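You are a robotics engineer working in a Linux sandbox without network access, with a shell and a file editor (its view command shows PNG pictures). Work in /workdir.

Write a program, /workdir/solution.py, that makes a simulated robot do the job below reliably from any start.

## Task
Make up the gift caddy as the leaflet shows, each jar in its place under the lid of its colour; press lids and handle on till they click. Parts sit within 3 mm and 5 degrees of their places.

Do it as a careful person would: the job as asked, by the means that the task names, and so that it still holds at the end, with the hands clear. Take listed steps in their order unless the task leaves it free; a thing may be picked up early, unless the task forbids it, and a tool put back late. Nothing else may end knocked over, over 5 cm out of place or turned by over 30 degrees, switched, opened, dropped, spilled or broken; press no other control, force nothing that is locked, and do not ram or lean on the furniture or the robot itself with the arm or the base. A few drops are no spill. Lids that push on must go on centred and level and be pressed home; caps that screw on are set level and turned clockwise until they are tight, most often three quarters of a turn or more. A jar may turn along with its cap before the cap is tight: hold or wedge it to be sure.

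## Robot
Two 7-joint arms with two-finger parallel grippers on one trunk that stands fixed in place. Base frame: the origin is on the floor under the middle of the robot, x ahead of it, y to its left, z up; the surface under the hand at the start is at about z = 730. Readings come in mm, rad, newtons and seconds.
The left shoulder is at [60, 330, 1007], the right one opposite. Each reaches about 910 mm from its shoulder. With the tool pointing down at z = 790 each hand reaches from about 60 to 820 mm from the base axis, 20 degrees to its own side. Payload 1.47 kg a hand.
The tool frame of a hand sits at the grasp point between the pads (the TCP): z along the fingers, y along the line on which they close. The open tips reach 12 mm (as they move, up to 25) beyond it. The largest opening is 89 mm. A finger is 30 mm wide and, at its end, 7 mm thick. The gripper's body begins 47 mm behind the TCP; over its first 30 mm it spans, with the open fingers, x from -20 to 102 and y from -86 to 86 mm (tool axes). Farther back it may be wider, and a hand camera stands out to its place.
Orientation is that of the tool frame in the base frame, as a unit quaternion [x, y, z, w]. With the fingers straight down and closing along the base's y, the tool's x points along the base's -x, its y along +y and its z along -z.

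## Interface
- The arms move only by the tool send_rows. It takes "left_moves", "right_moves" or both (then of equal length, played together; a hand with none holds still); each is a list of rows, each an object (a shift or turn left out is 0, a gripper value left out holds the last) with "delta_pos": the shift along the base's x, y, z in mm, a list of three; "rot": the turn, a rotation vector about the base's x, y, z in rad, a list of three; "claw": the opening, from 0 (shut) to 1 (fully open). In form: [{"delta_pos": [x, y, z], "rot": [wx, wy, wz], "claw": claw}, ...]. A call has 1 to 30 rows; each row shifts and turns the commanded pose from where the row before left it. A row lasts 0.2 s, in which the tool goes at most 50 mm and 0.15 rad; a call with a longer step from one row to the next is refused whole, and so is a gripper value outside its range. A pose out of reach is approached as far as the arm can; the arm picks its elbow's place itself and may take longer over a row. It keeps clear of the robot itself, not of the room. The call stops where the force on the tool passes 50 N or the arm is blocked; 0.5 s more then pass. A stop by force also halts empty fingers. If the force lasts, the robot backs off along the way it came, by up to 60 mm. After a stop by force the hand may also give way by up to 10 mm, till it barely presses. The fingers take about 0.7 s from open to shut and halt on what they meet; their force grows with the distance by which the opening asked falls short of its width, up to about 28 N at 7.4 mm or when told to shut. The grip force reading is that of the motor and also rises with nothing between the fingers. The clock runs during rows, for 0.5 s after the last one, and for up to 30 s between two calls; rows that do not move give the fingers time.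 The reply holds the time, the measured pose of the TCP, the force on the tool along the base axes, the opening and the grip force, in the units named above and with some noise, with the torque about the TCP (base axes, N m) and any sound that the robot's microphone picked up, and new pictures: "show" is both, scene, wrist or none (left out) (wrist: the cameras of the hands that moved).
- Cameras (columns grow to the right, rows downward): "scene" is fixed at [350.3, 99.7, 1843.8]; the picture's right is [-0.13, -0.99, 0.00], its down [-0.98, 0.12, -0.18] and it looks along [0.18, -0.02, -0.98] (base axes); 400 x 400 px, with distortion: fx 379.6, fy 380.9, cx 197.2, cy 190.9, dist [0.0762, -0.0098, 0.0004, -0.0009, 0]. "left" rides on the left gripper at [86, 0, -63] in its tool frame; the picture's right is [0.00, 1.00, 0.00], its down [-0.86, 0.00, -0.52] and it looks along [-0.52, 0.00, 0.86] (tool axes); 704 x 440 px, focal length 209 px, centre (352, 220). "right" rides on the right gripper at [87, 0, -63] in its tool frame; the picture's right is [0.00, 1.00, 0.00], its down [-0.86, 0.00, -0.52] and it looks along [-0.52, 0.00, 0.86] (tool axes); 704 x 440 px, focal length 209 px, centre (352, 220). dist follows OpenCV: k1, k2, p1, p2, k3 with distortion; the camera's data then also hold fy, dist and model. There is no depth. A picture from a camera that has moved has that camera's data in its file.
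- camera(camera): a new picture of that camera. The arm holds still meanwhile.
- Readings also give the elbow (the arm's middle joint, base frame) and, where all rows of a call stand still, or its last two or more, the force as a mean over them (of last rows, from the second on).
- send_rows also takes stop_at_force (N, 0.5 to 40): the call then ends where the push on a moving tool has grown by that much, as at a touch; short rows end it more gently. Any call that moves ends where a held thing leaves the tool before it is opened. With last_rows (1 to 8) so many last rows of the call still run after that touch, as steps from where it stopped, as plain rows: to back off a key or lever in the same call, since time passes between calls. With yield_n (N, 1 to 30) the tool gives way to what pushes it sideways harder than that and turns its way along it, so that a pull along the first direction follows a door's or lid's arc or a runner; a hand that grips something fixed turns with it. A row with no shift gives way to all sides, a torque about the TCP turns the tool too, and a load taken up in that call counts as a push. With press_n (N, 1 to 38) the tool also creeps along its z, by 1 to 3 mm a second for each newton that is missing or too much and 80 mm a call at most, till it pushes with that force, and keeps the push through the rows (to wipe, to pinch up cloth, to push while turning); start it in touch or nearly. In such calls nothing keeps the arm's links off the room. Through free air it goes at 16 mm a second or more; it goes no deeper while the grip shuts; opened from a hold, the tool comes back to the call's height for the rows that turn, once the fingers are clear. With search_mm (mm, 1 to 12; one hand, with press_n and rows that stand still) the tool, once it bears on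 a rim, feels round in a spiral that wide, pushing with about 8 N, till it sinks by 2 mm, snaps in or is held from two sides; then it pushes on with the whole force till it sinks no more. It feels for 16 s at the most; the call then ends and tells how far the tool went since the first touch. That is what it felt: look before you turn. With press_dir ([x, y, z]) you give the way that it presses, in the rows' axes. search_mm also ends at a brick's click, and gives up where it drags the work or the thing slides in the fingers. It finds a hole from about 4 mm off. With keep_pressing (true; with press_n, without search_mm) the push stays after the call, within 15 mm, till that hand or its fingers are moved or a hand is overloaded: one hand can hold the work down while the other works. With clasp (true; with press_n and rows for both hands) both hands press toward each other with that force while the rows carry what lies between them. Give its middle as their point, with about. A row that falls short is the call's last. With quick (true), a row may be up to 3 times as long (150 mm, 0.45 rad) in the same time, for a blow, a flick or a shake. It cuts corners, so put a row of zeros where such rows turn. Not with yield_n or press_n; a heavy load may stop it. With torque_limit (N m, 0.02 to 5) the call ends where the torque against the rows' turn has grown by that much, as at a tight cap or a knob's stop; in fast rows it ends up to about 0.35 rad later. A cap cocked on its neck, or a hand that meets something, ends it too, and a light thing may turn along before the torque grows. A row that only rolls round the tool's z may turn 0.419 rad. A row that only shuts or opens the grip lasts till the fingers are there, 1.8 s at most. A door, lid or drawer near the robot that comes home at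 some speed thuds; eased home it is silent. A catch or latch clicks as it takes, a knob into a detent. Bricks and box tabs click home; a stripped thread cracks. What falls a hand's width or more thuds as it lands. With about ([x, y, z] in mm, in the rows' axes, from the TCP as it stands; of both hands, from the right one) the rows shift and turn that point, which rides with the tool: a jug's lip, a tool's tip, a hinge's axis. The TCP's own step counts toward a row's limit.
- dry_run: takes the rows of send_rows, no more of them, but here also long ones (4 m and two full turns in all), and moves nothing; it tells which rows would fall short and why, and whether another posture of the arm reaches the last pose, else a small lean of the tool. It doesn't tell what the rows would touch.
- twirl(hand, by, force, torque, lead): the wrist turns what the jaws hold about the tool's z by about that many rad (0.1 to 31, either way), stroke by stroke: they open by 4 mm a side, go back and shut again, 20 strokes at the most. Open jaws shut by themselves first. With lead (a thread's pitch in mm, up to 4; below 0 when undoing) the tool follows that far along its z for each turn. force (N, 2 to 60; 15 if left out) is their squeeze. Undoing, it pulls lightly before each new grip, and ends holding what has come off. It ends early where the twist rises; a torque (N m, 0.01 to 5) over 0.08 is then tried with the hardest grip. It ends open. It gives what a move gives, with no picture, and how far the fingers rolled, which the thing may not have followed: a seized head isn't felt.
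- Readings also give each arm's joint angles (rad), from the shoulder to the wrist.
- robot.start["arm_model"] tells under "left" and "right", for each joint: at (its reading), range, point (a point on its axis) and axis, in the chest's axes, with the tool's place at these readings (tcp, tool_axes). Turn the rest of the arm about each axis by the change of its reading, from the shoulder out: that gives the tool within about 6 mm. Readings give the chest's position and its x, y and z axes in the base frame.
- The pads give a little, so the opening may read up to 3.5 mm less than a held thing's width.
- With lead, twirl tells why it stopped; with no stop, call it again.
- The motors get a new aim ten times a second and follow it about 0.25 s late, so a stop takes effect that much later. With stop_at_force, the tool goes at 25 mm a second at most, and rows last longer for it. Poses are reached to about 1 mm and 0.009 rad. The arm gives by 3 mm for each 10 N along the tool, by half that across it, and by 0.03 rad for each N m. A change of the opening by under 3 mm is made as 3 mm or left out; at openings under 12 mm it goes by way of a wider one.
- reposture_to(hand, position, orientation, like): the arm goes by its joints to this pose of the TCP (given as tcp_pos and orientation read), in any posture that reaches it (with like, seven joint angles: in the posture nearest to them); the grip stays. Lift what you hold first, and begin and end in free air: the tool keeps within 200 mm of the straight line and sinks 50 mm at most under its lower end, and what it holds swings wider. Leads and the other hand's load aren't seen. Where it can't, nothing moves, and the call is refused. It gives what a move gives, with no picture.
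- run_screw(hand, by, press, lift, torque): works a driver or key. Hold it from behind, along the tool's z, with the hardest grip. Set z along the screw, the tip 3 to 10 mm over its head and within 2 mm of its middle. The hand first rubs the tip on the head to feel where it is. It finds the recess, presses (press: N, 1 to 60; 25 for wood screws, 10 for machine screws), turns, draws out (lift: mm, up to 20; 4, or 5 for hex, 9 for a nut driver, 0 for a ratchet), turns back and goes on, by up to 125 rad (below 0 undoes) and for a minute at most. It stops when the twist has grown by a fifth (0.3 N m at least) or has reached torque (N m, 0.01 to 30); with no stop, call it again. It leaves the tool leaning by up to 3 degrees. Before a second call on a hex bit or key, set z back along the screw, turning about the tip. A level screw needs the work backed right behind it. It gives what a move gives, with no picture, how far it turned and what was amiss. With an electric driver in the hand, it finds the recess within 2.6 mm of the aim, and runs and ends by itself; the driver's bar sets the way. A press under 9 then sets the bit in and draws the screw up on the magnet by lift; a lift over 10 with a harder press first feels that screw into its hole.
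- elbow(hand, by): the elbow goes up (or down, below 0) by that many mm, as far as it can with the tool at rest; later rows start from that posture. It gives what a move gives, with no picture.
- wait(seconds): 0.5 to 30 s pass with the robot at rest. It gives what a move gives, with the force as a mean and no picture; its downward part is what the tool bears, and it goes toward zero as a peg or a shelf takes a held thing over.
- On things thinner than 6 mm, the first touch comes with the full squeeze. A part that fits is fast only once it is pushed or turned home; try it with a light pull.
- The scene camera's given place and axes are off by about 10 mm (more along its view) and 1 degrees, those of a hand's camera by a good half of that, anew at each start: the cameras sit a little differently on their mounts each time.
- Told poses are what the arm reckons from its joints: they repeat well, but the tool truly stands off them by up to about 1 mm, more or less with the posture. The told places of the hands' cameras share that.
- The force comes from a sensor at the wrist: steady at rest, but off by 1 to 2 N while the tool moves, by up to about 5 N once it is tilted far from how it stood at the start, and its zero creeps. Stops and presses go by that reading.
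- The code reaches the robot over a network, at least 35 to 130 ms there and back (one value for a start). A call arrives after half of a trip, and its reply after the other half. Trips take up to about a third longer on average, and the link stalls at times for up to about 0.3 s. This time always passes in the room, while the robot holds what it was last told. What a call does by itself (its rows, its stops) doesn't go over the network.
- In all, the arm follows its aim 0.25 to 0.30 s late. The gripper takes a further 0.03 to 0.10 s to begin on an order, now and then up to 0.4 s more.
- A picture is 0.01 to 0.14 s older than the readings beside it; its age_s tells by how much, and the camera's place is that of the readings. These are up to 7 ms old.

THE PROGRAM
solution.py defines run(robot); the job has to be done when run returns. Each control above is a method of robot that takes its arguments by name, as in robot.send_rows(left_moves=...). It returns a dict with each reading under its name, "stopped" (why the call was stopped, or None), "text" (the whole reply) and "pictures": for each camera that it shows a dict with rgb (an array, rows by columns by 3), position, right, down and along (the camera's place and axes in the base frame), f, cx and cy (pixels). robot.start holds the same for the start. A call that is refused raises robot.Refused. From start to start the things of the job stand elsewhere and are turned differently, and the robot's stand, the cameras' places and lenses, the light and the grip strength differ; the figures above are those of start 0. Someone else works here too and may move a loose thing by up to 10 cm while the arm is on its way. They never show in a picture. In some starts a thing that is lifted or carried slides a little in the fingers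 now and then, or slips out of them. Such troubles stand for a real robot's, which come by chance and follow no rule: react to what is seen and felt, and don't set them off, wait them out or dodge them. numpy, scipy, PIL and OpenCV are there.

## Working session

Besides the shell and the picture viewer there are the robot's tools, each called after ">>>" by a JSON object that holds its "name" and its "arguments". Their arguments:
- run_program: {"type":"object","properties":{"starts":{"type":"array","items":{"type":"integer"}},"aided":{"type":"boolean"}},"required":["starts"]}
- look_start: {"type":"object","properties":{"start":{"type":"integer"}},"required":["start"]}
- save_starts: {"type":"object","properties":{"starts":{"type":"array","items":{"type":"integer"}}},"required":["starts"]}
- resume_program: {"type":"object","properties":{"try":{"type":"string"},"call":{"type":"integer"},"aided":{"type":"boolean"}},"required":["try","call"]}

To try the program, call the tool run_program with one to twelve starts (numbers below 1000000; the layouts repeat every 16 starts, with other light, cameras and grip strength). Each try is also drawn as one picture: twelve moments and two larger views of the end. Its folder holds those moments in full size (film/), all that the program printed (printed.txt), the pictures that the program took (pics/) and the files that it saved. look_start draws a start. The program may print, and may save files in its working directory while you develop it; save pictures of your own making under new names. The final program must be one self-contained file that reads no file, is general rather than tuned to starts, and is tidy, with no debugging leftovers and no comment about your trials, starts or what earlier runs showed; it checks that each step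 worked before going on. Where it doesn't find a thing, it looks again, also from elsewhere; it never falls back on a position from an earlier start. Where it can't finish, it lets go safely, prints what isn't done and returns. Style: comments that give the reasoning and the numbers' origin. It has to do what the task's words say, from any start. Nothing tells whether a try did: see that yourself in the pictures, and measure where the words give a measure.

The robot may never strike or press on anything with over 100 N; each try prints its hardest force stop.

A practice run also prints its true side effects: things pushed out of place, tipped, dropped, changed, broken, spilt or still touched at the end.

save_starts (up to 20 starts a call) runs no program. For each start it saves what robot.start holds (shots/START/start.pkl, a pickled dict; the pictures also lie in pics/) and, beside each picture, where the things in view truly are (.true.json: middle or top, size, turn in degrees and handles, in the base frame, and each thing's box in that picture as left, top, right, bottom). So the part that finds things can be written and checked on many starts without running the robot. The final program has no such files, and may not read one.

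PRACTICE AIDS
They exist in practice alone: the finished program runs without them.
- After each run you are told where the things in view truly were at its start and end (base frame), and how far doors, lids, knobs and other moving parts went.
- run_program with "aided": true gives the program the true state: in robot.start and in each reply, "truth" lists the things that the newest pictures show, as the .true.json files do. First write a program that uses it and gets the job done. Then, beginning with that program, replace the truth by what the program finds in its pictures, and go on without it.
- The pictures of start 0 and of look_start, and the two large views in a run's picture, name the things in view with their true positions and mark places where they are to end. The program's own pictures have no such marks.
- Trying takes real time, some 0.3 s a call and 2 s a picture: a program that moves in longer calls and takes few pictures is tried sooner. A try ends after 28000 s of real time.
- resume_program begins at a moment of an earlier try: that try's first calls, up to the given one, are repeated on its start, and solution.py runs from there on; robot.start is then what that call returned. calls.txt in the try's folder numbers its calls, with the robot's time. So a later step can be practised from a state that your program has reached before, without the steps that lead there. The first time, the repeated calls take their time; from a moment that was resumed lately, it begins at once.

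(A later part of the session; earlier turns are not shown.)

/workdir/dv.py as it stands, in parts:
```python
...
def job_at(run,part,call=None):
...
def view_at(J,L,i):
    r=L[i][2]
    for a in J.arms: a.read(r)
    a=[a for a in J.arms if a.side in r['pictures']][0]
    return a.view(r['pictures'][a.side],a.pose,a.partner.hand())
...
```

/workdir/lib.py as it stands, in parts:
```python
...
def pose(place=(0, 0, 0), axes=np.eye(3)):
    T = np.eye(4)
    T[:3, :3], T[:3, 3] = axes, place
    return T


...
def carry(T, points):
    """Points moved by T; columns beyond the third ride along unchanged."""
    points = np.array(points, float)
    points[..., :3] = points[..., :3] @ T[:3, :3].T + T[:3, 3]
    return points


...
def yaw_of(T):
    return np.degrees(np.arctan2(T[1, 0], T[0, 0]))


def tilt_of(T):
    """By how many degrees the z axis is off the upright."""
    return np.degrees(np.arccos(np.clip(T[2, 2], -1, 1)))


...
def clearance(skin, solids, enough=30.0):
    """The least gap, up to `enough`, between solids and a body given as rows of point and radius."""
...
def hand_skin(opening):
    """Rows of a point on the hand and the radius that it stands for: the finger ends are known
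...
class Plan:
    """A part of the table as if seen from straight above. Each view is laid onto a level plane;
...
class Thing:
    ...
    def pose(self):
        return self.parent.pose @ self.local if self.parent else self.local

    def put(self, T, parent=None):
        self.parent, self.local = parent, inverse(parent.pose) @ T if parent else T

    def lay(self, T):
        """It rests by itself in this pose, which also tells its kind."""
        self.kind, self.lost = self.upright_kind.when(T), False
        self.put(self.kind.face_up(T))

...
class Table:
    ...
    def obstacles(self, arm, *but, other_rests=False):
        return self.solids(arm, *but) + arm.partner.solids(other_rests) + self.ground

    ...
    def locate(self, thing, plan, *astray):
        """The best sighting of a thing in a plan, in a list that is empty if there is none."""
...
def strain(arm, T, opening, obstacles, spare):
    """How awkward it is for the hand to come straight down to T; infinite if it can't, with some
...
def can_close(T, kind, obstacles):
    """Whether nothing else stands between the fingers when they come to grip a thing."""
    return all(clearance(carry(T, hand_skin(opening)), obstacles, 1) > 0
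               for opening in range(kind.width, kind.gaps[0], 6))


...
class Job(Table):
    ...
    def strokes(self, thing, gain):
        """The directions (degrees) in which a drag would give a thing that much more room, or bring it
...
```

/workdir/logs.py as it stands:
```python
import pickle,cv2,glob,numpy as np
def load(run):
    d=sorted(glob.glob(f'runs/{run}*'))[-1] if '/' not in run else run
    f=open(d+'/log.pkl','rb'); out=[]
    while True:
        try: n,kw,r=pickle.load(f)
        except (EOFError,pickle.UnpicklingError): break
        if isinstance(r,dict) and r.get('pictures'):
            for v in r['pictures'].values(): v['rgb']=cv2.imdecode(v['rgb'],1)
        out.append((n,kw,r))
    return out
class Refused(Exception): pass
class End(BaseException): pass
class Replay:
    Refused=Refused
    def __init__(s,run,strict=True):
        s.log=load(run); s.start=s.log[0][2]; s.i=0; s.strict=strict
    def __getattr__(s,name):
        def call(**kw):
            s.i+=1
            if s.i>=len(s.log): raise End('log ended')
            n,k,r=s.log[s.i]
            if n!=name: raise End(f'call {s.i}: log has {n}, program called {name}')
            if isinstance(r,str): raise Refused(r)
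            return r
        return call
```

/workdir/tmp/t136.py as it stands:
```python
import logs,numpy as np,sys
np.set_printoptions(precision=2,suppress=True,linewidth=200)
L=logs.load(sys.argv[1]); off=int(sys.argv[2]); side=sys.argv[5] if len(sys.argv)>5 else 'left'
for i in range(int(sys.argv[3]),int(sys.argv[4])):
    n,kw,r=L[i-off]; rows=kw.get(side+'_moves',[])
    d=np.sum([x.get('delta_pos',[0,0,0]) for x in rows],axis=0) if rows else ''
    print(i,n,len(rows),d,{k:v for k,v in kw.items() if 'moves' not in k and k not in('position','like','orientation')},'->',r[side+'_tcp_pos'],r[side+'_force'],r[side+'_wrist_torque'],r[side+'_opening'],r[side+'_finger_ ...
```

View /workdir/tmp/sheet.png

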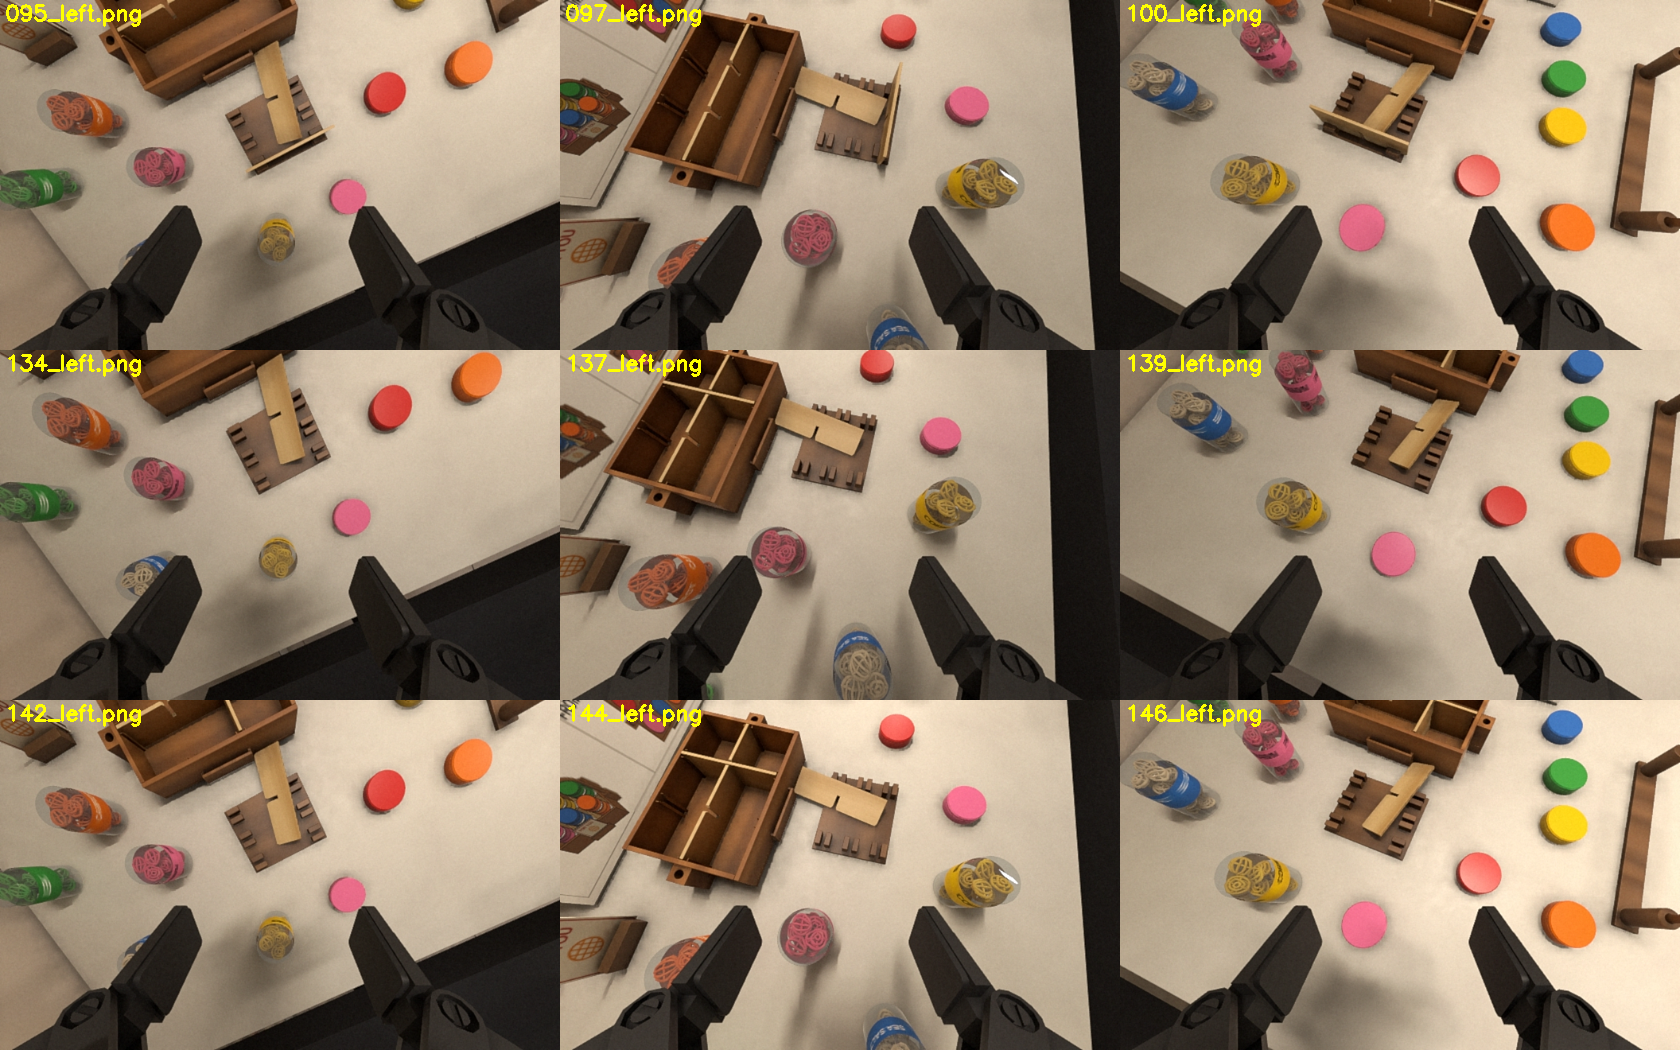

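```bash
cd /workdir && export PYTHONPATH=.:$PYTHONPATH; python tmp/t136.py 060_start140 0 403 411 right;  python tmp/t136.py 060_start140 0 341 349 right; cat src/35_kit.py src/40_hand.py; cat t_lying.py | head -60
```

```text
403 reposture_to 0  {'hand': 'right'} -> [621.0, -290.5, 971.6] [0.5, -0.3, 0.4] [-0.01, 0.1, 0.02] 50.4 0.0  None
404 send_rows 3 [  0.35   0.28 -47.68] {} -> [622.3, -289.9, 922.7] [0.1, -0.4, 0.4] [0.01, 0.05, 0.04] 50.4 0.1  None
405 send_rows 2 [0 0 0] {'show': 'wrist'} -> [622.3, -289.8, 923.1] [0.2, -0.4, 0.4] [0.0, 0.06, 0.04] 50.4 0.1  None
406 send_rows 9 [ -1.16  -2.44 -44.18] {'stop_at_force': 4} -> [620.4, -292.3, 878.7] [0.4, -0.2, 0.4] [-0.02, 0.07, 0.02] 50.4 0.0  None
407 send_rows 1 [0 0 0] {} -> [620.5, -291.6, 878.9] [0.4, 1.2, 0.3] [0.03, 0.07, 0.06] 16.0 28.1  None
408 send_rows 3 [-0.   -0.07 15.  ] {'stop_at_force': 20} -> [618.6, -290.6, 881.1] [-0.6, 1.4, 0.3] [0.11, 0.31, 0.07] 16.0 27.8 stopped in row 3 (right hand): the force on the tool changed by as much as was asked; the commanded pose now l None
409 send_rows 1 [0 0 0] {} -> [620.3, -292.4, 881.1] [0.4, -0.2, 0.4] [-0.01, 0.07, 0.01] 40.0 0.1  None
410 send_rows 3 [ 0.   -0.08 45.  ] {} -> [620.0, -292.0, 926.6] [0.1, -0.4, 0.5] [0.01, 0.06, 0.03] 40.0 0.0  None
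341 reposture_to 0  {'hand': 'left'} -> [704.6, -100.1, 876.2] [-0.2, -0.8, 0.2] [0.07, 0.01, 0.02] 88.8 0.0  None
342 send_rows 1 [0 0 0] {} -> [704.7, -100.1, 876.3] [-0.2, -0.9, 0.3] [0.07, 0.01, 0.02] 0.0 22.6  None
343 send_rows 2 [0.   0.   7.92] {} -> [704.1, -100.1, 884.0] [-0.3, -0.9, 0.0] [0.1, -0.01, 0.0] 0.0 22.2  None
344 reposture_to 0  {'hand': 'right'} -> [898.0, -199.9, 883.7] [0.5, -0.4, 1.0] [-0.03, 0.17, 0.05] 0.0 22.4  None
345 send_rows 3 [  0.4    0.69 -74.48] {} -> [898.6, -198.2, 809.3] [0.6, -0.5, 0.9] [-0.03, 0.17, 0.06] 0.0 22.8  None
346 send_rows 15 [ -0.2   -1.01 -67.08] {'stop_at_force': 3} -> [899.6, -198.0, 778.0] [0.7, -0.6, 1.1] [-0.02, 0.17, 0.07] 0.0 23.1 stopped in row 10 (right hand): the arm was blocked; the commanded pose is now the measured one None
347 send_rows 16 [-50.   0.   0.] {'press_n': 5, 'press_dir': [0, 0, -1], 'yield_n': 15} -> [850.0, -198.0, 766.8] [1.9, -0.5, 4.1] [-0.03, 0.09, 0.05] 0.0 22.3  None
348 send_rows 3 [ 0.   -0.05 45.  ] {} -> [849.5, -197.8, 808.7] [0.6, -0.3, 1.1] [-0.04, 0.18, 0.05] 0.0 22.0  None


# ---------------------------------------------------------------- the kit
# Each thing's frame has its origin in the middle of its underside, z up. Flat parts and the handle
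# run along their x. The caddy's x points away from its card pocket. Sizes are measured on the parts.

TABLE = 730.0
STAND_FLOOR = 4.0       # dividers, card and handle wait in stands, this far above the table


def plate(length, thick, height, notches=(), from_top=True):
    """A flat part on edge; each notch is 5 mm wide and reaches half way through its height."""
    a, b = length / 2, thick / 2
    ends = [-a] + [x + side * 2.5 for x in notches for side in (-1, 1)] + [a]
    cut, whole = (height, 0) if from_top else (0, height)
    edges = [line((x, -b, z), (x, b, z), spacing=1) for x in (-a, a) for z in (0, height)]
    for y in (-b, b):
        edges += [line((-a, y, cut), (-a, y, whole), (a, y, whole), (a, y, cut))]
        edges += [line((x0, y, cut), (x1, y, cut)) for x0, x1 in zip(ends[::2], ends[1::2])]
        edges += [line((x, y, cut), (x, y, height / 2)) for x in ends[1:-1]]
    return Shape([box((-a, a), (-b, b), (0, height))], edges)


def block(x, y, z):
    """A box with all its edges."""
    posts = [line((i, j, z[0]), (i, j, z[1])) for i in x for j in y]
    return Shape([box(x, y, z)], posts + [rectangle(x, y, level) for level in z])


LONG_DIVIDER = plate(210, 4, 40, (-36, 36))
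SHORT_DIVIDER = plate(138, 4, 40, (0,), from_top=False)
RACK_POSTS = 12.0
RACK = Shape([box((-65, 65), (-55, 55), (-STAND_FLOOR, 0))]
             + [box((s * 40, s * 62), (-52, 52), (0, RACK_POSTS)) for s in (1, -1)],
             [rectangle((-65, 65), (-55, 55), -2)])
RACK_SLOTS = (LONG_DIVIDER, pose((0, 40, 0))), (SHORT_DIVIDER, pose()), (SHORT_DIVIDER, pose((0, -40, 0)))
CARD = plate(70, 3, 68)                         # printed on its -y face
CARD_STAND = block((-30, 30), (-12, 12), (-STAND_FLOOR, 14.5))

FLOOR, RIM = 6.0, 46.0                          # heights of the caddy's floor and of its walls
SOCKET_Y, SOCKET_TOP = 123.0, 40.0
POCKET_FLOOR, POCKET_TOP = 4.0, 20.0
CADDY = Shape(
    [box((-76, 76), (-112, 112), (0, FLOOR))]
    + [box((s * 70, s * 76), (-112, 112), (0, RIM)) for s in (1, -1)]
    + [box((-76, 76), (s * 106, s * 112), (0, RIM)) for s in (1, -1)]
    + [box((-11, 11), (s * 112, s * 134), (0, SOCKET_TOP)) for s in (1, -1)]
    + [box((-84, -81), (-40, 40), (0, POCKET_TOP))],
    [rectangle((-76, 76), (-112, 112), RIM), rectangle((-70, 70), (-106, 106), RIM),
     rectangle((-76, 76), (-112, 112), 0, spacing=6)]
    + [line((x, y, 0), (x, y, RIM)) for x in (-76, 76) for y in (-112, 112)]
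    + [line((-11, s * 112, SOCKET_TOP), (-11, s * 134, SOCKET_TOP), (11, s * 134, SOCKET_TOP),
            (11, s * 112, SOCKET_TOP)) for s in (1, -1)]
    + [circle(5.8, SOCKET_TOP, y=s * SOCKET_Y) for s in (1, -1)])

JAR_RADIUS, JAR_HEIGHT = 27.2, 70.0
BAND = (31.0, 56.5)                             # the coloured label round the clear jar
LYING_JAR = Shape([cylinder(JAR_RADIUS, 0, 58), cylinder(24.3, 58, JAR_HEIGHT)],
                  [circle(JAR_RADIUS, z) for z in BAND] + [rod(JAR_RADIUS, (0, 0, BAND[0]), (0, 0, BAND[1]))],
                  [cylinder(JAR_RADIUS, BAND[0], BAND[1] - 0.5)])
# Its clear rim and foot show only from above.
JAR, UPTURNED_JAR = (Shape(LYING_JAR.solids, [LYING_JAR.edges, circle(radius, z, spacing=2)], LYING_JAR.opaque)
                     for radius, z in ((24.3, JAR_HEIGHT), (27, 0)))
CRACKERS = cylinder(16, 57, 58).coat(4, [2])    # where its filling is seen from above, either way up

# A lid is 58 by 14 mm; its edges are rounded, so its outline lies a little inside that.
LID_HEIGHT = 14.0
LID = Shape([cylinder(28.2, 0, 13)], [circle(28.8, 12.8, spacing=2), circle(28.3, 0)])

BAR = 135.5                                     # height of the handle's grip


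def bow(bend=34.5, wire=4.8):
    """The handle's two bent rods, each from a foot up and over to the grip."""
    arc = [(SOCKET_Y - bend + bend * np.cos(a), 0, BAR - bend + bend * np.sin(a)) for a in np.linspace(0, np.pi / 2, 5)]
    half = np.array([(SOCKET_Y, 0, 0), *arc, (43, 0, BAR)])
    sides = half, half * (-1, 1, 1)
    solids = [tube(wire, a, b) for side in sides for a, b in zip(side, side[1:])]
    edges = [rod(wire, *side) for side in sides] + [circle(wire, 0, x=side[0, 0], spacing=1.5) for side in sides]
    return Shape(solids, edges)


HANDLE = bow() + block((-43, 43), (-7.7, 7.7), (BAR - 7.7, BAR + 7.7))
HANDLE_STAND = Shape(
    [box((-140, 140), (-15, 15), (-STAND_FLOOR, 0))] + [tube(12, (x, 0, 0), (x, 0, 35.5)) for x in (-123, 123)],
    [rectangle((-140, 140), (-15, 15), -2)] + [circle(11.8, 35.5, x=x) for x in (-123, 123)])

# The leaflet's board stands in its frame's x-z plane and leans back with it.
LEAFLET = Shape([box((-213, 213), (-3, 8), (0, 480))], [line((-210, 0, 300), (-210, 0, 4), (210, 0, 4), (210, 0, 300))])
BEHIND_LEAFLET = box((-195, 195), (7, 100), (0, 480))     # less the few mm by which its pose may be off


# ---------------------------------------------------------------- the hand (tool frame)

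WIDE_OPEN = 88.8
PAD_WIDTH = 30.0


def tip_length(opening):
    """How far the tips reach beyond the TCP: they swing on 55 mm links, from 12 mm to 25 mm."""
    return np.sqrt(55 ** 2 - (opening / 2 - 8.9) ** 2) - 29.8


def fingers(opening):
    """Each finger as boxes: its 7 mm end, its shank, and the links that flare out behind it."""
    tip, inner = tip_length(opening), opening / 2
    steps = ((0, 12, 7), (12, 42, 14), (42, 60, 30), (60, 85, 45))   # from, to behind the tip; thickness
    return [box((-15, 15), (side * inner, side * (inner + thick)), (tip - back, tip - front))
            for side in (1, -1) for front, back, thick in steps]


HAND_BODY = [
    box((-26, 32), (-55, 55), (-90, -44)),       # housing, front part
    box((-38, 40), (-48, 48), (-190, -90)),      # housing, back part and flange
    box((-58, -33), (-19, 19), (-121, -81)),     # cable box
]
HAND_CAMERA = box((40, 114), (-46, 46), (-102, -60))
CAMERA_AT = np.array([86.0, 0, -64])


@functools.cache
def hand_skin(opening):
    """Rows of a point on the hand and the radius that it stands for: the finger ends are known
    closely, the rest only to some 4 mm."""
    parts = fingers(opening)
    fine, coarse = parts[:2] + parts[4:6], parts[2:4] + parts[6:] + HAND_BODY + [HAND_CAMERA]
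    return np.vstack([np.c_[points, np.full(len(points), radius)]
                      for solids, spacing, radius in ((fine, 8, 0), (coarse, 16, 4))
                      for points in (solid.skin(spacing) for solid in solids)])


def pad_points(opening):
    """Points half way between the pads, as rows of point and radius."""
    return np.array([(x, 0, tip_length(opening) - back, 0) for x in (-12, 0, 12) for back in (0, 10, 20)])


def pinch(x, level, yaw, tilt, width):
    """The tool's pose, in a thing's frame, for taking it from above at x. The fingers' lowest
    corner is at the given level, and the more they lean, the nearer that corner they touch."""
    axes, slant = tool_axes(yaw, tilt), np.sin(np.radians(tilt))
    aside = np.clip(18 * slant, -7, 7)
    touch = x, 0, level + PAD_WIDTH / 2 * abs(slant) - aside * slant
    return pose(touch - axes @ (-aside, 0, tip_length(width)), axes)


def fingertips_on(point, axes):
    """The tool's pose in which the shut fingers touch a point from above; if they lean, with a corner."""
    return pose(point - axes @ (np.clip(-100 * axes[2, 0], -13, 13), 0, tip_length(0)), axes)


# The outline of the open fingers' ends as the hand's own camera sees it. Their edges are rounded,
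# so it lies a little inside the boxes above.
FINGER_OUTLINE = Shape([], [edge for s in (1, -1) for edge in (
    line((-11, s * 45.8, 12.2), (11, s * 45.8, 12.2), spacing=1),
    line((-15, s * 44.85, 7), (-15, s * 44.85, -20), spacing=1),
    line((15, s * 47.5, 10.2), (15, s * 50, 10.2), spacing=0.3),
    line((15, s * 52.1, 8), (15, s * 52.1, 2), spacing=0.5))])
"""collect lying jars from the logs"""
from dv import *
import sys
lib.dbg=lambda *a,**k:None
out=[]
for d in sorted(sum((glob.glob(f'runs/{p}*') for p in sys.argv[2:]),[])):
    run=d[5:]
    try: J,L=job_at(run,3)
    except Exception: continue
    seen={}
    for i,l in enumerate(L):
        if l and isinstance(l[2],dict) and l[2].get('pictures') and 'left_tcp_pos' in l[2] and i>0 and list(l[2]['pictures'])!=['scene']:
            for t in l[2].get('truth') or []:
                if 'cracker' in t['name'] and 755<=t['centre'][2]<=758: seen.setdefault((t['name'].split()[0],*np.round(np.array(t['centre'][:2])/1).tolist()),[]).append(i)
    for (c,x,y),idx in seen.items():
        m=np.array([x,y,757.]); V=[view_at(J,L,i) for i in idx]; V=[v for v in V if v.shows(m[None]).all() and np.linalg.norm(v.eye-m)<480]
        if len(V)<2: continue
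        V=V[:5]; S=Silhouette(JARS.paint,c,V,[box((0,1),(0,1),(0,1))]); T=S.search(m[:2]-60,m[:2]+60)[0]
        F=T@pose(43.75*UP); G,s=fit(LYING_JAR.moved(pose(-43.75*UP)),F,V,TUMBLING); T=G@pose(-43.75*UP)
        T=min((T,T@JARS.fallen.flip),key=lambda T:np.linalg.norm(carry(T,35*UP)-m)); T=JARS.fallen.face_up(T)
        e=np.linalg.norm(carry(T,35*UP)-m); print(run,c,len(V),round(s,2),round(e,1),flush=True)
        if e<6: out.append((run,c,T,[(dict(rgb=v.rgb,f=v.focal,cx=v.centre[0]+.5,cy=v.centre[1]+.5),v.camera,[(s.T,s.half,s.is_round) for s in v.blind],v.white) for v in V]))
pickle.dump(out,open(f'tmp/lying{sys.argv[1]}.pkl','wb'))
```

```bash
cd /workdir && export PYTHONPATH=.:$PYTHONPATH; cat > tmp/t136b.py <<'E'
from dv import *
np.set_printoptions(precision=2,suppress=True,linewidth=200)
J,L=job_at('060_start136',1,116)
th=J.dividers[1]; d2=J.dividers[2]; d2.put(J.caddy.pose@d2.seat,J.caddy); d2.done=True
for a in J.arms: a.pose,a.joints,a.opening=a.rest,a.rest_joints,88.8
V=[view_at(J,L,i) for i in range(111,117) if isinstance(L[i][2],dict) and L[i][2].get('pictures')]
for a in J.arms: a.pose,a.joints,a.opening=a.rest,a.rest_joints,88.8
pl=Plan(V,np.array([340,-200]),np.array([840,300])); m,T=J.locate(th,pl)[0]; th.lay(T); print(th.pose)
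pickle.dump(th.pose,open('tmp/p136.pkl','wb'))
k=th.kind
for a in J.arms:
    obs=J.obstacles(a,th,other_rests=True)
    for g in k.grasps:
        T=th.pose@g; cl=[clearance(carry(T,hand_skin(k.gaps[0])),[o],12) for o in obs]
        i=int(np.argmin(cl)); 
        if a.side=='left': print(g[:3,3],'tilt',round(180-tilt_of(T)),'yaw',round(yaw_of(T)),'clear',round(min(cl),1),i,obs[i].T[:3,3].round(),[round(strain(b,T,k.gaps[0],obs,3),1) for b in J.arms],can_close(T,k,obs))
print(list(J.strokes(th,-1)))
E
python tmp/t136b.py 2>&1 | grep -v dbg
```

```text
[[  0.98   0.07  -0.2  587.62]
 [ -0.21   0.34  -0.92  76.52]
 [  0.01   0.94   0.35 735.57]
 [  0.     0.     0.     1.  ]]
[-52.    23.27  20.  ] tilt 20 yaw -12 clear -1.6 0 [550.  80. 732.] [inf, inf] False
[-52.    23.27  20.  ] tilt 20 yaw 168 clear -1.6 0 [550.  80. 732.] [inf, inf] False
[-20.    23.27  20.  ] tilt 20 yaw -12 clear -1.8 0 [550.  80. 732.] [inf, inf] False
[-20.    23.27  20.  ] tilt 20 yaw 168 clear -1.8 0 [550.  80. 732.] [inf, inf] False
[20.   23.27 20.  ] tilt 20 yaw -12 clear -1.9 0 [550.  80. 732.] [inf, inf] False
[20.   23.27 20.  ] tilt 20 yaw 168 clear -1.9 0 [550.  80. 732.] [inf, inf] False
[52.   23.27 20.  ] tilt 20 yaw -12 clear -5.7 11 [665. 103. 753.] [inf, inf] False
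[52.   23.27 20.  ] tilt 20 yaw 168 clear -5.7 11 [665. 103. 753.] [inf, inf] False
[-52.    24.57  20.  ] tilt 20 yaw -12 clear -1.4 0 [550.  80. 732.] [inf, inf] False
[-52.    24.57  20.  ] tilt 20 yaw 168 clear -1.4 0 [550.  80. 732.] [inf, inf] False
[-20.    24.57  20.  ] tilt 20 yaw -12 clear -1.2 0 [550.  80. 732.] [inf, inf] False
[-20.    24.57  20.  ] tilt 20 yaw 168 clear -1.2 0 [550.  80. 732.] [inf, inf] False
[20.   24.57 20.  ] tilt 20 yaw -12 clear -1.0 0 [550.  80. 732.] [inf, inf] False
[20.   24.57 20.  ] tilt 20 yaw 168 clear -1.0 0 [550.  80. 732.] [inf, inf] False
[52.   24.57 20.  ] tilt 20 yaw -12 clear -5.8 11 [665. 103. 753.] [inf, inf] False
[52.   24.57 20.  ] tilt 20 yaw 168 clear -5.8 11 [665. 103. 753.] [inf, inf] False
[-52.    17.88  15.54] tilt 34 yaw -12 clear -10.0 73 [700.   0. 710.] [inf, inf] False
[-52.    17.88  15.54] tilt 34 yaw 168 clear -10.0 73 [700.   0. 710.] [inf, inf] False
[-20.    17.88  15.54] tilt 34 yaw -12 clear -9.8 73 [700.   0. 710.] [inf, inf] False
[-20.    17.88  15.54] tilt 34 yaw 168 clear -9.8 73 [700.   0. 710.] [inf, inf] False
[20.   17.88 15.54] tilt 34 yaw -12 clear -9.5 73 [700.   0. 710.] [inf, inf] False
[20.   17.88 15.54] tilt 34 yaw 168 clear -9.5 73 [700.   0. 710.] [inf, inf] False
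[52.   17.88 15.54] tilt 34 yaw -12 clear -9.3 73 [700.   0. 710.] [inf, inf] False
[52.   17.88 15.54] tilt 34 yaw 168 clear -9.3 73 [700.   0. 710.] [inf, inf] False
[-52.    19.14  15.23] tilt 34 yaw -12 clear -8.9 73 [700.   0. 710.] [inf, inf] False
[-52.    19.14  15.23] tilt 34 yaw 168 clear -8.9 73 [700.   0. 710.] [inf, inf] False
[-20.    19.14  15.23] tilt 34 yaw -12 clear -8.7 73 [700.   0. 710.] [inf, inf] False
[-20.    19.14  15.23] tilt 34 yaw 168 clear -8.7 73 [700.   0. 710.] [inf, inf] False
[20.   19.14 15.23] tilt 34 yaw -12 clear -8.5 73 [700.   0. 710.] [inf, inf] False
[20.   19.14 15.23] tilt 34 yaw 168 clear -8.5 73 [700.   0. 710.] [inf, inf] False
[52.   19.14 15.23] tilt 34 yaw -12 clear -8.3 73 [700.   0. 710.] [inf, inf] False
[52.   19.14 15.23] tilt 34 yaw 168 clear -8.3 73 [700.   0. 710.] [inf, inf] False
[-52.    17.88  24.46] tilt 6 yaw 168 clear -4.0 1 [550.  29. 740.] [inf, inf] False
[52.   17.88 24.46] tilt 6 yaw -12 clear -3.8 11 [665. 103. 753.] [inf, inf] False
[-52.    19.14  24.77] tilt 6 yaw 168 clear -2.7 1 [550.  29. 740.] [inf, inf] False
[52.   19.14 24.77] tilt 6 yaw -12 clear -3.8 11 [665. 103. 753.] [inf, inf] False
[-52.    12.25  13.48] tilt 48 yaw -12 clear -18.5 73 [700.   0. 710.] [inf, inf] False
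[-52.    12.25  13.48] tilt 48 yaw 168 clear -18.5 73 [700.   0. 710.] [inf, inf] False
[-20.    12.25  13.48] tilt 48 yaw -12 clear -18.3 73 [700.   0. 710.] [inf, inf] False
[-20.    12.25  13.48] tilt 48 yaw 168 clear -18.3 73 [700.   0. 710.] [inf, inf] False
[20.   12.25 13.48] tilt 48 yaw -12 clear -18.1 73 [700.   0. 710.] [inf, inf] False
[20.   12.25 13.48] tilt 48 yaw 168 clear -18.1 73 [700.   0. 710.] [inf, inf] False
[52.   12.25 13.48] tilt 48 yaw -12 clear -17.9 73 [700.   0. 710.] [inf, inf] False
[52.   12.25 13.48] tilt 48 yaw 168 clear -17.9 73 [700.   0. 710.] [inf, inf] False
[-52.    13.4   12.87] tilt 48 yaw -12 clear -17.6 73 [700.   0. 710.] [inf, inf] False
[-52.    13.4   12.87] tilt 48 yaw 168 clear -17.6 73 [700.   0. 710.] [inf, inf] False
[-20.    13.4   12.87] tilt 48 yaw -12 clear -17.5 73 [700.   0. 710.] [inf, inf] False
[-20.    13.4   12.87] tilt 48 yaw 168 clear -17.5 73 [700.   0. 710.] [inf, inf] False
[20.   13.4  12.87] tilt 48 yaw -12 clear -17.2 73 [700.   0. 710.] [inf, inf] False
[20.   13.4  12.87] tilt 48 yaw 168 clear -17.2 73 [700.   0. 710.] [inf, inf] False
[52.   13.4  12.87] tilt 48 yaw -12 clear -17.0 73 [700.   0. 710.] [inf, inf] False
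[52.   13.4  12.87] tilt 48 yaw 168 clear -17.0 73 [700.   0. 710.] [inf, inf] False
[-52.    12.25  26.52] tilt 8 yaw 168 clear -5.8 1 [550.  29. 740.] [inf, inf] False
[52.   12.25 26.52] tilt 8 yaw -12 clear -1.1 16 [656. 103. 740.] [inf, inf] False
[-52.    13.4   27.13] tilt 8 yaw 168 clear -4.5 1 [550.  29. 740.] [inf, inf] False
[52.   13.4  27.13] tilt 8 yaw -12 clear -1.2 16 [656. 103. 740.] [inf, inf] False
[(np.float64(147.59118667511356), array([591.99,  52.85, 745.95])), (np.float64(147.59118667511356), array([585.56,  42.72, 750.09])), (np.float64(147.59118667511356), array([598.42,  62.98, 741.81])), (np.float64(167.59118667511356), array([593.32,  56.06, 744.69])), (np.float64(167.59118667511356), array([590.74,  44.34, 749.12])), (np.float64(167.59118667511356), array([595.89,  67.78, 740.26]))]
```

```bash
cd /workdir && cat mcd.py; echo ------; sed -n 1,60p mc.py; ls tmp/world*.pkl | wc -l
```

```text
from mc import *
def top(J,th,sc=1.0):
    im=np.full((520,520,3),235,np.uint8); m=carry(th.pose,th.kind.shape.skin[:,:3].mean(0))
    P=lambda p: np.c_[260-(p[:,1]-m[1])*sc,260-(p[:,0]-m[0])*sc].astype(np.int32)
    S=sorted(J.solids(th),key=lambda s:s.T[2,3])
    for s,c in [(s,None) for s in S]+[(s,(220,40,40)) for s in th.solids()]:
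        p=s.skin(200 if s.reach>300 else 10); h=p[:,2].max()-TABLE; g=int(max(0,200-h*1.5))
        cv2.fillConvexPoly(im,cv2.convexHull(P(p)),c or (g,g,min(255,g+50)))
    return im
if __name__=='__main__':
  ims=[]
  for seed in map(int,sys.argv[2:]):
    J,th,f=landing(sys.argv[1],seed); ims.append(top(J,th)); cv2.putText(ims[-1],str(seed),(5,30),0,1,(0,0,0),2)
    for kind in filter(None,(th.kind,th.kind.spare)):
      for arm in J.arms:
        ob=J.obstacles(arm,th,other_rests=True); o=[]
        for g in kind.grasps:
            T=th.pose@g; tw=abs(wrapped(yaw_of(T)-arm.bearing(T[:3,3]))); lean=180-tilt_of(T)
            if not(arm.reaches(T,3) and arm.reaches(backed(T,RISE),3)) or tw+3>(168 if lean<10 else 133): continue
            sk=hand_skin(kind.gaps[0]); gap,who=min((clearance(carry(backed(T,h),sk),[s],12),i) for h in (0,15,45) for i,s in enumerate(ob))
            s=ob[who]; z=0
            if gap<1.1: z=sk[np.argmin(s.distance(carry(T,sk[:,:3]))-sk[:,3]),2]
            o.append(f'{lean:.0f}/{tw:.0f}:{gap:.0f}'+(f'@{z:.0f}' if gap<1.1 else '' if easiest(arm,[th.pose],g,kind.gaps[0],ob,1) else 'L'))
        print(seed,kind.width,arm.side[0],*o)
  grid(ims,3)
------
"""mc.py KIND FROM TO [-v] [-f]: mock recovery for random landings (KIND jar|lid|flip|div|handle)"""
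from dv import *
import functools,time,sys,os,signal
lib.NOSAVE=True
V_='-v' in sys.argv
lib.dbg=lambda *a,**k: print('     ',*a) if V_ else None
STATES=sorted(glob.glob('runs/02[24]*/state_*.pkl')+glob.glob('runs/01[89]*/state_*.pkl'))
def load(f):
    st=pickle.load(open(f,'rb')); r=R(); r.start=dict(FIRST,**st['start'])
    J=Job(r); lib._restore(J,st); rest(J); return J
if not os.path.exists('tmp/first.pkl'):
    s=logs.load('runs/022_start30')[0][2]; s['pictures']={h: dict(position=[0,0,0],right=X,down=Y,along=UP) for h in('left','right')}; pickle.dump(s,open('tmp/first.pkl','wb'))
FIRST=pickle.load(open('tmp/first.pkl','rb'))
def rest(J):
    for a in J.arms: a.pose,a.joints,a.opening,a.load=a.rest,a.rest_joints,88.8,None
def landing(kind,seed):
    rng=np.random.default_rng(seed); parts=dict(jar=range(3,9),inv=range(3,9),cell=range(3,9),lid=range(9,15),flip=range(9,15),div=range(3),lean=range(3),handle=[16])[kind]
    k=rng.choice(parts); F=[f for f in STATES if f.endswith(f'_{k:02d}.pkl') and 'room' in pickle.load(open(f,'rb'))]; f=F[rng.integers(len(F))]
    J=load(f); th=J.parts[k]; th.origin=th.pose; S=J.solids(th)+J.ground[:1]
    way=(J.seat_of(th)-th.pose)[:3,3]*(1,1,0); K=th.kind if kind=='lid' else th.kind.fallen
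    if kind=='inv': K=K.fallen
    if kind=='cell':
        o=rng.choice([j for j in J.jars if not j.parent]); T=J.caddy.pose@o.seat@pose((*rng.uniform(-6,6,2),0))
        th.lay(T@swung(X,180,35*UP) if seed%2 else T); return J,th,f
    if kind=='lean':
        sg=rng.choice((1,-1)); t=rng.uniform(48,58); T=th.pose@pose((rng.normal()*8,sg*26,2))@swung(X,sg*t,(0,0,0))
        th.lay(T); return J,th,f
    base=pose() if kind=='lid' else K.shape.resting(K.lies)
    sg=25
    while True:
        p=th.pose[:3,3]+unit(way)*rng.uniform(0,min(200,np.linalg.norm(way)))*(0.3 if kind=='handle' else 1)+rng.normal(size=3)*sg; sg+=.2
        T=standing(p[0],p[1],TABLE,rng.uniform(-180,180) if kind!='handle' else yaw_of(th.pose)+rng.normal()*10)@base
        if clearance(carry(T,K.shape.skin),S)>0 and p[0]>330: break
    a=rng.uniform(0,6.3); d=unit(np.cross(T[:3,2],UP))*rng.choice((1,-1)) if kind=='jar' else np.array([np.cos(a),np.sin(a),0])
    for _ in range(int(rng.uniform(0,dict(jar=120,lid=80,flip=120).get(kind,20))/2)):
        N=shifted(T,2*d)
        if clearance(carry(N,K.shape.skin),S)<=0 or N[0,3]<330: break
        T=N
    th.kind=K; th.put(T); return J,th,f
def mock(J,out):
    st={}; take0=J.take
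    def take(thing,ch):
        T=thing.pose@ch.turn@ch.grasp; st['w']=ch.kind.width
        out.append(('over' if ch.arm.partner.load else 'take')+f':{thing.name.split()[0][:3]}{ch.arm.side[0]}{180-tilt_of(T):.0f}'); take0(thing,ch); st['w']=0
    def check(a,qs):
        S=a.partner.solids(); g=min(min(clearance(a.links(q),S),clearance(carry(a.linkage.forward(q)[0],hand_skin(round(a.opening))),S)) for q in qs)
        if g<-5: out.append(f'ARMS{g:.0f}')
    def move(a,*g,**k):
        w=straight(a,a.joints,a.pose,*g); a.stopped=None
        if w is None: out.append('UNREACH'); a.pose=g[-1]; return True
        check(a,w); a.joints,a.pose=w[-1],g[-1]; return True
    def swing(a,g,q): check(a,np.linspace(a.joints,q,12)); a.pose,a.joints,a.stopped=g,q,None; return True
    def find_again(th): out.append('PUSH'); th.lost=False
    J.find_again=find_again; J.take=take
    for a in J.arms:
        a.wipe=lambda s:None; a.grip=lambda o,a=a: setattr(a,'opening',o or st.get('w',0)); a.press=lambda *x:True
        a.move=functools.partial(move,a); a.swing=functools.partial(swing,a); a.stopped=None
    J.look=lambda a:None; J.refit=lambda *a:True; J.fitted=lambda th,*a,**k:(th.pose,1)
def late(*a): raise Impasse('timeout')
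if __name__=='__main__':
16
```

```bash
cd /workdir && sed -n 60,90p mc.py; cat x_rack.py x_drop.py | head -70; grep -h "found .*divider" runs/0[2-6]*/dbg.txt | cut -c1-100 | wc -l;  grep "found .*divider" runs/0[2-6]*/dbg.txt | sed 's/runs.//; s/.dbg.txt//' | cut -c1-110
```

```text
if __name__=='__main__':
  kind=sys.argv[1]; A=[a for a in sys.argv[2:] if a[0]!='-']
  seeds=range(int(A[0]),int(A[1])) if '-f' not in sys.argv else map(int,A)
  signal.signal(signal.SIGALRM,late)
  for seed in seeds:
    J,th,f=landing(kind,seed); out=[]; mock(J,out); t=time.time(); m=carry(th.pose,th.kind.shape.skin[:,:3].mean(0))
    signal.alarm(240)
    J.regroup=lambda k,r=J.regroup: (out.append('|'),r(k))
    try: J.persist(J.install,th); [J.retire(a) for a in J.arms]; res='ok'
    except Trouble as e: res='FAIL '+str(e)[:20]
    signal.alarm(0)
    print(kind,seed,m[:2].round().astype(int),res,*out,f'{time.time()-t:.0f}s',flush=True)

# ---- DEV ONLY: let lids fall over the empty rack, to practise the recovery
def _practice(job):
    job.survey(); job.face_caddy()
    for p in job.dividers:
        if not p.done: job.persist(job.install, p)
    rng = np.random.default_rng(int(abs(job.arms[0].mount[:3, 3].sum()) * 1e4))
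    for lid in job.lids[:5]:
        try:
            job.persist(job.fetch, lid); arm = lid.parent
            at = (rng.choice([-1, 1]) * rng.uniform(15, 62), rng.uniform(-45, 40), 0)
            job.hover(arm, [standing(*carry(job.rack[0].T, at)[:2], TABLE + 16)], rng.uniform(40, 100))
            arm.grip(85); arm.move(raised(arm.pose, 30)); arm.opening = 0
            with contextlib.suppress(Trouble): job.check_hold(arm)
            arm.opening = 85
            job.find_again(lid)
            where = carry(inverse(job.rack[0].T), lid.pose[:3, 3]).round(); tilt = round(tilt_of(lid.pose))
            dbg('DROPPED', lid.name, np.round(at), where, tilt)
            job.persist(job.fetch, lid); arm = lid.parent
            job.set_down(arm, job.free_spots(lid, lid.kind.rests, 4))
            print('ok', lid.name, where, tilt); dbg('RESULT ok', lid.name)
        except (Trouble, job.robot.Refused) as e:
            print('FAIL', lid.name, e); dbg('RESULT FAIL', lid.name, e); break
    job.stand_down()
Job.run = _practice

# ---- DEV ONLY: let things fall on purpose, to practise the recovery
_send = Arm.send
_dropped = set()
_now = [None]
def _dropping(arm, rows, **o):
    t = arm.load
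    if t and t is _now[0] and not o and t.origin is not None and len(rows) > 5 and t.name not in _dropped and any(k in t.name for k in DROP) and 'rot' in rows[0] and abs(t.pose[2, 3] - t.origin[2, 3]) < 20:
        _dropped.add(t.name)
        rng = np.random.default_rng(int(abs(arm.mount[:3, 3].sum()) * 1e4) + len(_dropped))
        k = int(rng.integers(*ROWS))
        rows = [dict(r) for r in rows[:k + 3]]; rows[min(k, len(rows) - 1)]['claw'] = min(1, (arm.opening + 25) / 89)
        _send(arm, rows); r = _send(arm, [dict(delta_pos=[0, 0, 0])] * 2)
        dbg('   DROPPED', t.name, k, arm.opening, loud=True); arm.stopped = 'dropped'; arm.opening = 0
        return r
    return _send(arm, rows, **o)
Arm.send = _dropping
def _practice(job):
    job.survey(); job.face_caddy()
    for k in ORDER:
        part = _now[0] = job.parts[k]
        if part.done or 9 <= k < 15 and not job.parts[k - 6].done: continue
        try: job.persist(job.install, part); dbg('RESULT ok', part.name)
        except (Trouble, job.robot.Refused) as e:
            dbg('RESULT FAIL', part.name, e, loud=True); job.stand_down(); part.lost = False
            for p in job.parts: p.lost = False
    job.stand_down()
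Job.run = _practice
108
027_start16: 49   109 found long divider 1 [ 590.   79.  737.]  ERR [-0.3 -0.1  2.9]
027_start16: 89   192 found first short divider 7 [ 566.   64.  741.]  ERR [ 0.  -0.5  1.8]
027_start16:127   273 found second short divider 89 [ 508.   80.  749.]  ERR [-0.5 -0.   1.3]
027_start18: 89   203 found long divider 91 [ 562.   71.  749.]  ERR [ 0.1 -1.3  0.3]
027_start18:179   428 found first short divider 90 [ 598.   36.  743.]  ERR [-0.1 -1.8  0.5]
027_start19: 90   229 found long divider 86 [ 676. -405.  741.]  ERR [  38.5 -512.3  -27.7]
027_start19:126   323 found first short divider 7 [ 553.   80.  742.]  ERR [-0.4 -1.5  1. ]
027_start19:170   446 found second short divider 48 [ 550.   71.  741.]  ERR [ 0.3 -1.   0.1]
027_start19:190   508 found second short divider 32 [ 551.   70.  737.]  ERR [ 0.3 -0.9 -0.2]
027_start19:206   550 found second short divider 91 [ 549.   78.  748.]  ERR [ 0.6 -0.4 -0. ]
027_start23: 88   234 found long divider 94 [ 675. -446.  744.]  ERR [  22.4 -493.2  -35. ]
027_start23:106   276 found first short divider 89 [ 566.   67.  749.]  ERR [ 0.9  0.7  1.3]
027_start23:256   625 found second short divider 90 [ 646.   41.  778.]  ERR [-11.8 -30.8  18.4]
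027_start28: 50   110 found long divider 1 [ 591.   80.  734.]  ERR [-0.4  0.4 -0.4]
027_start28: 94   213 found first short divider 89 [ 578.   82.  747.]  ERR [ 0.3  0.6 -0.4]
027_start28:146   330 found second short divider 88 [ 507.   81.  747.]  ERR [ 0.2  0.   0.2]
027_start30: 49   111 found long divider 118 [ 596.   78.  752.]  ERR [-2.  -0.5  1.2]
027_start30:102   240 found long divider 91 [440. -59. 734.]  ERR [-0.4 -0.8  2. ]
027_start30:125   293 found long divider 91 [452. -37. 733.]  ERR [-0.2 -0.3  0.9]
027_start30:167   390 found first short divider 90 [ 565.  104.  749.]  ERR [-1.9 -0.1  0.6]
027_start30:220   506 found second short divider 0 [ 515.   75.  747.]  ERR [-1.6  0.6  1.5]
028_start18: 80   180 found long divider 78 [ 595.   34.  749.]  ERR [-0.  -0.1  4.9]
028_start18:140   327 found first short divider 1 [ 550.   18.  734.]  ERR [ 0.2 -0.5 -0.2]
028_start18:179   415 found second short divider 91 [ 543.   26.  750.]  ERR [ 0.2 -0.8  1.7]
028_start19: 98   266 found long divider 94 [ 671. -445.  744.]  ERR [  45.  -509.3   -7. ]
028_start19:175   482 found first short divider 71 [ 550.   83.  758.]  ERR [-1.9  6.4 16.1]
028_start21: 50   115 found long divider 7 [ 666.   78.  758.]  ERR [ 0.7  0.3 -0.9]
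028_start21: 85   194 found first short divider 89 [ 555.   81.  747.]  ERR [ 1.5 -0.4 -0.6]
028_start21:139   318 found second short divider 89 [ 506.   83.  748.]  ERR [ 0.3  0.2 -0.1]
028_start23: 57   144 found long divider 97 [ 557.  109.  760.]  ERR [-0.5  1.   9.4]
028_start23:121   312 found first short divider 89 [ 567.   96.  749.]  ERR [ 1.2  0.4  1.2]
028_start27: 62   142 found long divider 1 [ 590.  129.  734.]  ERR [ 0.1 -1.1  0.3]
028_start27:100   223 found first short divider 90 [ 567.  118.  749.]  ERR [ 0.2 -0.6  0.9]
028_start27:154   343 found second short divider 99 [ 497.  131.  737.]  ERR [ 0.5 -0.4 -0.1]
028_start27:176   418 found second short divider 89 [ 463.  122.  731.]  ERR [-0.6 -0.9 -0.3]
028_start30: 49   116 found long divider 141 [ 641.   97.  764.]  ERR [-1.9 -0.5  0.6]
028_start30: 85   234 found long divider 89 [ 646.  104.  732.]  ERR [-1.4 -0.3  0.8]
028_start30: 99   277 found long divider 88 [ 648.  153.  732.]  ERR [-1.9 -0.4  0.7]
028_start30:112   317 found long divider 88 [ 651.  202.  731.]  ERR [-1.5 -0.5 -0.1]
028_start30:191   513 found first short divider 52 [ 576.   92.  737.]  ERR [-2.   0.6  1.8]
028_start30:232   620 found first short divider 52 [ 576.   91.  736.]  ERR [-1.7  0.4  0.5]
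028_start30:250   681 found first short divider 55 [ 578.   92.  737.]  ERR [-0.8  0.6  0.8]
028_start30:270   747 found first short divider 52 [ 576.   92.  737.]  ERR [-2.2 -0.1  1.3]
028_start30:290   810 found first short divider 52 [ 576.   92.  737.]  ERR [-2.  -0.2  1.1]
028_start30:310   872 found first short divider 51 [ 575.   92.  737.]  ERR [-2.3 -0.1  1.6]
028_start30:352  1001 found first short divider 52 [ 576.   92.  737.]  ERR [-1.8 -0.1  1. ]
028_start30:394  1129 found first short divider 52 [ 576.   92.  737.]  ERR [-1.9  0.1  0.9]
028_start30:412  1189 found first short divider 57 [ 579.   95.  741.]  ERR [ 0.5  3.   3.7]
028_start30:432  1253 found first short divider 52 [ 575.   92.  738.]  ERR [-2.4 -0.3  2.7]
028_start30:474  1391 found first short divider 52 [ 576.   92.  737.]  ERR [-2.1  0.4  1.5]
028_start30:508  1501 found first short divider 52 [ 576.   93.  736.]  ERR [-1.6 -0.5  0.4]
028_start30:528  1563 found first short divider 52 [ 576.   93.  736.]  ERR [-1.8 -0.2  0.7]
028_start30:570  1692 found first short divider 52 [ 576.   93.  736.]  ERR [-1.8 -0.2  0.4]
028_start30:612  1821 found first short divider 51 [ 575.   93.  737.]  ERR [-2.5  0.2  1.8]
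028_start30:630  1882 found first short divider 56 [ 580.   97.  742.]  ERR [ 1.2  3.9  4.9]
029_start16: 49   115 found long divider 62 [ 604.   80.  736.]  ERR [-0.9  0.1  2.7]
029_start16: 87   208 found long divider 61 [ 604.  127.  737.]  ERR [-1.1 -0.2  3.3]
029_start16:117   266 found long divider 9 [ 620.  126.  732.]  ERR [-2.6  0.1  1.4]
029_start16:143   328 found long divider 9 [ 622.  174.  732.]  ERR [-2.4  0.6  1.3]
029_start16:184   413 found first short divider 0 [ 550.   81.  736.]  ERR [-0.7 -0.1  1.8]
029_start16:220   498 found second short divider 7 [ 510.   72.  735.]  ERR [ 0.2 -0.4  1.1]
029_start17: 48   114 found long divider 88 [ 595.   87.  743.]  ERR [-0.4  0.1  0.3]
029_start17:104   229 found first short divider 90 [ 564.   65.  748.]  ERR [-0.4  0.  -0.2]
029_start17:161   360 found second short divider 88 [ 532.   80.  747.]  ERR [-0.8  0.2  0. ]
029_start20: 50   118 found long divider 1 [ 591.   35.  734.]  ERR [-0.1 -0.2 -0.3]
029_start20: 89   205 found first short divider 65 [ 562.   24.  740.]  ERR [-0.1  0.7 -0.7]
029_start20:102   251 found first short divider 123 [ 592.   18.  754.]  ERR [-0.8 -0.1 -0.2]
029_start20:115   294 found first short divider 96 [ 602.    2.  737.]  ERR [ 1.3  0.   0.7]
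029_start20:129   341 found first short divider 95 [602. -33. 736.]  ERR [ 0.6 -0.2 -0.2]
029_start20:144   390 found first short divider 100 [602. -70. 738.]  ERR [ 0.8 -0.8  0.1]
029_start20:157   436 found first short divider 90 [ 602. -112.  732.]  ERR [-0.4 -0.3  0.1]
029_start20:214   553 found second short divider 87 [ 522.   43.  748.]  ERR [ 0.2 -0.1  0.6]
029_start23: 50   119 found long divider 81 [ 595.   88.  749.]  ERR [ 1.7  1.3  4.5]
029_start27:109   284 found long divider 88 [ 593.  129.  748.]  ERR [ 0.   0.5  0.9]
029_start27:163   402 found first short divider 0 [ 551.  132.  733.]  ERR [ 0.5 -0.  -1.4]
029_start27:185   466 found first short divider 103 [ 601.  192.  747.]  ERR [ 2.9 -0.3  1.7]
029_start27:208   541 found first short divider 118 [ 598.  199.  751.]  ERR [-0.2 -0.1  0. ]
029_start27:230   611 found first short divider 119 [ 596.  208.  750.]  ERR [-0.6 -0.5 -0.4]
029_start27:251   677 found first short divider 118 [ 596.  217.  750.]  ERR [-0.4  0.5 -0.4]
029_start27:317   820 found second short divider 0 [ 510.  131.  734.]  ERR [ 0.  -0.1  0.3]
029_start30: 91   252 found long divider 81 [ 591.   81.  755.]  ERR [-3.1  3.1 10.1]
029_start30:243   532 found first short divider 80 [ 553.   71.  750.]  ERR [-1.8 -0.1  6. ]
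030_start17: 49   116 found long divider 1 [ 591.   79.  734.]  ERR [ 0.2  0.3 -0.3]
030_start17:107   251 found first short divider 90 [ 602.   94.  732.]  ERR [ 1.1 -0.1 -2. ]
030_start17:122   296 found first short divider 90 [ 605.  131.  732.]  ERR [ 0.   0.3  0. ]
030_start17:137   340 found first short divider 90 [ 606.  175.  732.]  ERR [-0.2 -0.1  0. ]
030_start17:161   407 found first short divider 90 [ 609.  217.  732.]  ERR [-0.2 -0.4  0. ]
030_start17:218   543 found second short divider 90 [ 532.   87.  748.]  ERR [-0.7  0.2  0. ]
030_start19: 51   123 found long divider 90 [ 637.   87.  748.]  ERR [ 3.5 -0.1  7. ]
030_start19: 64   171 found long divider 90 [ 610.   55.  748.]  ERR [ 0.8 -0.8  0. ]
030_start19:121   304 found first short divider 6 [ 567.   72.  741.]  ERR [ 0.4 -0.3  0.4]
030_start19:160   397 found second short divider 1 [ 510.   80.  733.]  ERR [ 1.2 -0.9 -0.7]
030_start23: 55   131 found long divider 1 [ 591.   80.  738.]  ERR [ 0.3 -0.4  4. ]
030_start23: 95   223 found first short divider 0 [ 558.   74.  746.]  ERR [ 0.8 -0.2  0. ]
030_start23:133   310 found second short divider 1 [ 510.   77.  737.]  ERR [ 0.2 -1.4  3.4]
030_start28: 50   119 found long divider 90 [ 595.   83.  748.]  ERR [ 0.5  0.5  0. ]
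030_start28:112   272 found first short divider 90 [ 604.   84.  732.]  ERR [ 0.7  1.2 -2. ]
030_start28:127   320 found first short divider 100 [ 603.  126.  738.]  ERR [ 0.8  0.9  0.7]
030_start28:141   365 found first short divider 90 [ 605.  163.  732.]  ERR [-0.2  1.3  0. ]
030_start28:167   436 found first short divider 90 [ 604.  206.  732.]  ERR [-0.1  0.2  0. ]
030_start28:221   552 found second short divider 1 [ 511.   81.  731.]  ERR [ 0.7  0.8 -2.5]
030_start30: 49   119 found long divider 0 [ 633.   97.  730.]  ERR [-1.8 -1.3  0. ]
030_start30: 75   190 found long divider 0 [ 639.  143.  730.]  ERR [-1.3 -1.6  0. ]
030_start30:170   442 found first short divider 90 [ 550.   73.  748.]  ERR [-1.8 -0.5  0. ]
032_start46: 48   114 found long divider 1 [ 591.   73.  734.]  ERR [ 0.5  0.7  0.1]
032_start49: 47   114 found long divider 0 [ 590.   81.  733.]  ERR [ 0.4  0.6 -0.8]
060_start136: 77   176 found first short divider 70 [ 592.   75.  735.]
060_start136:116   285 found first short divider 70 [ 588.   77.  736.]
```

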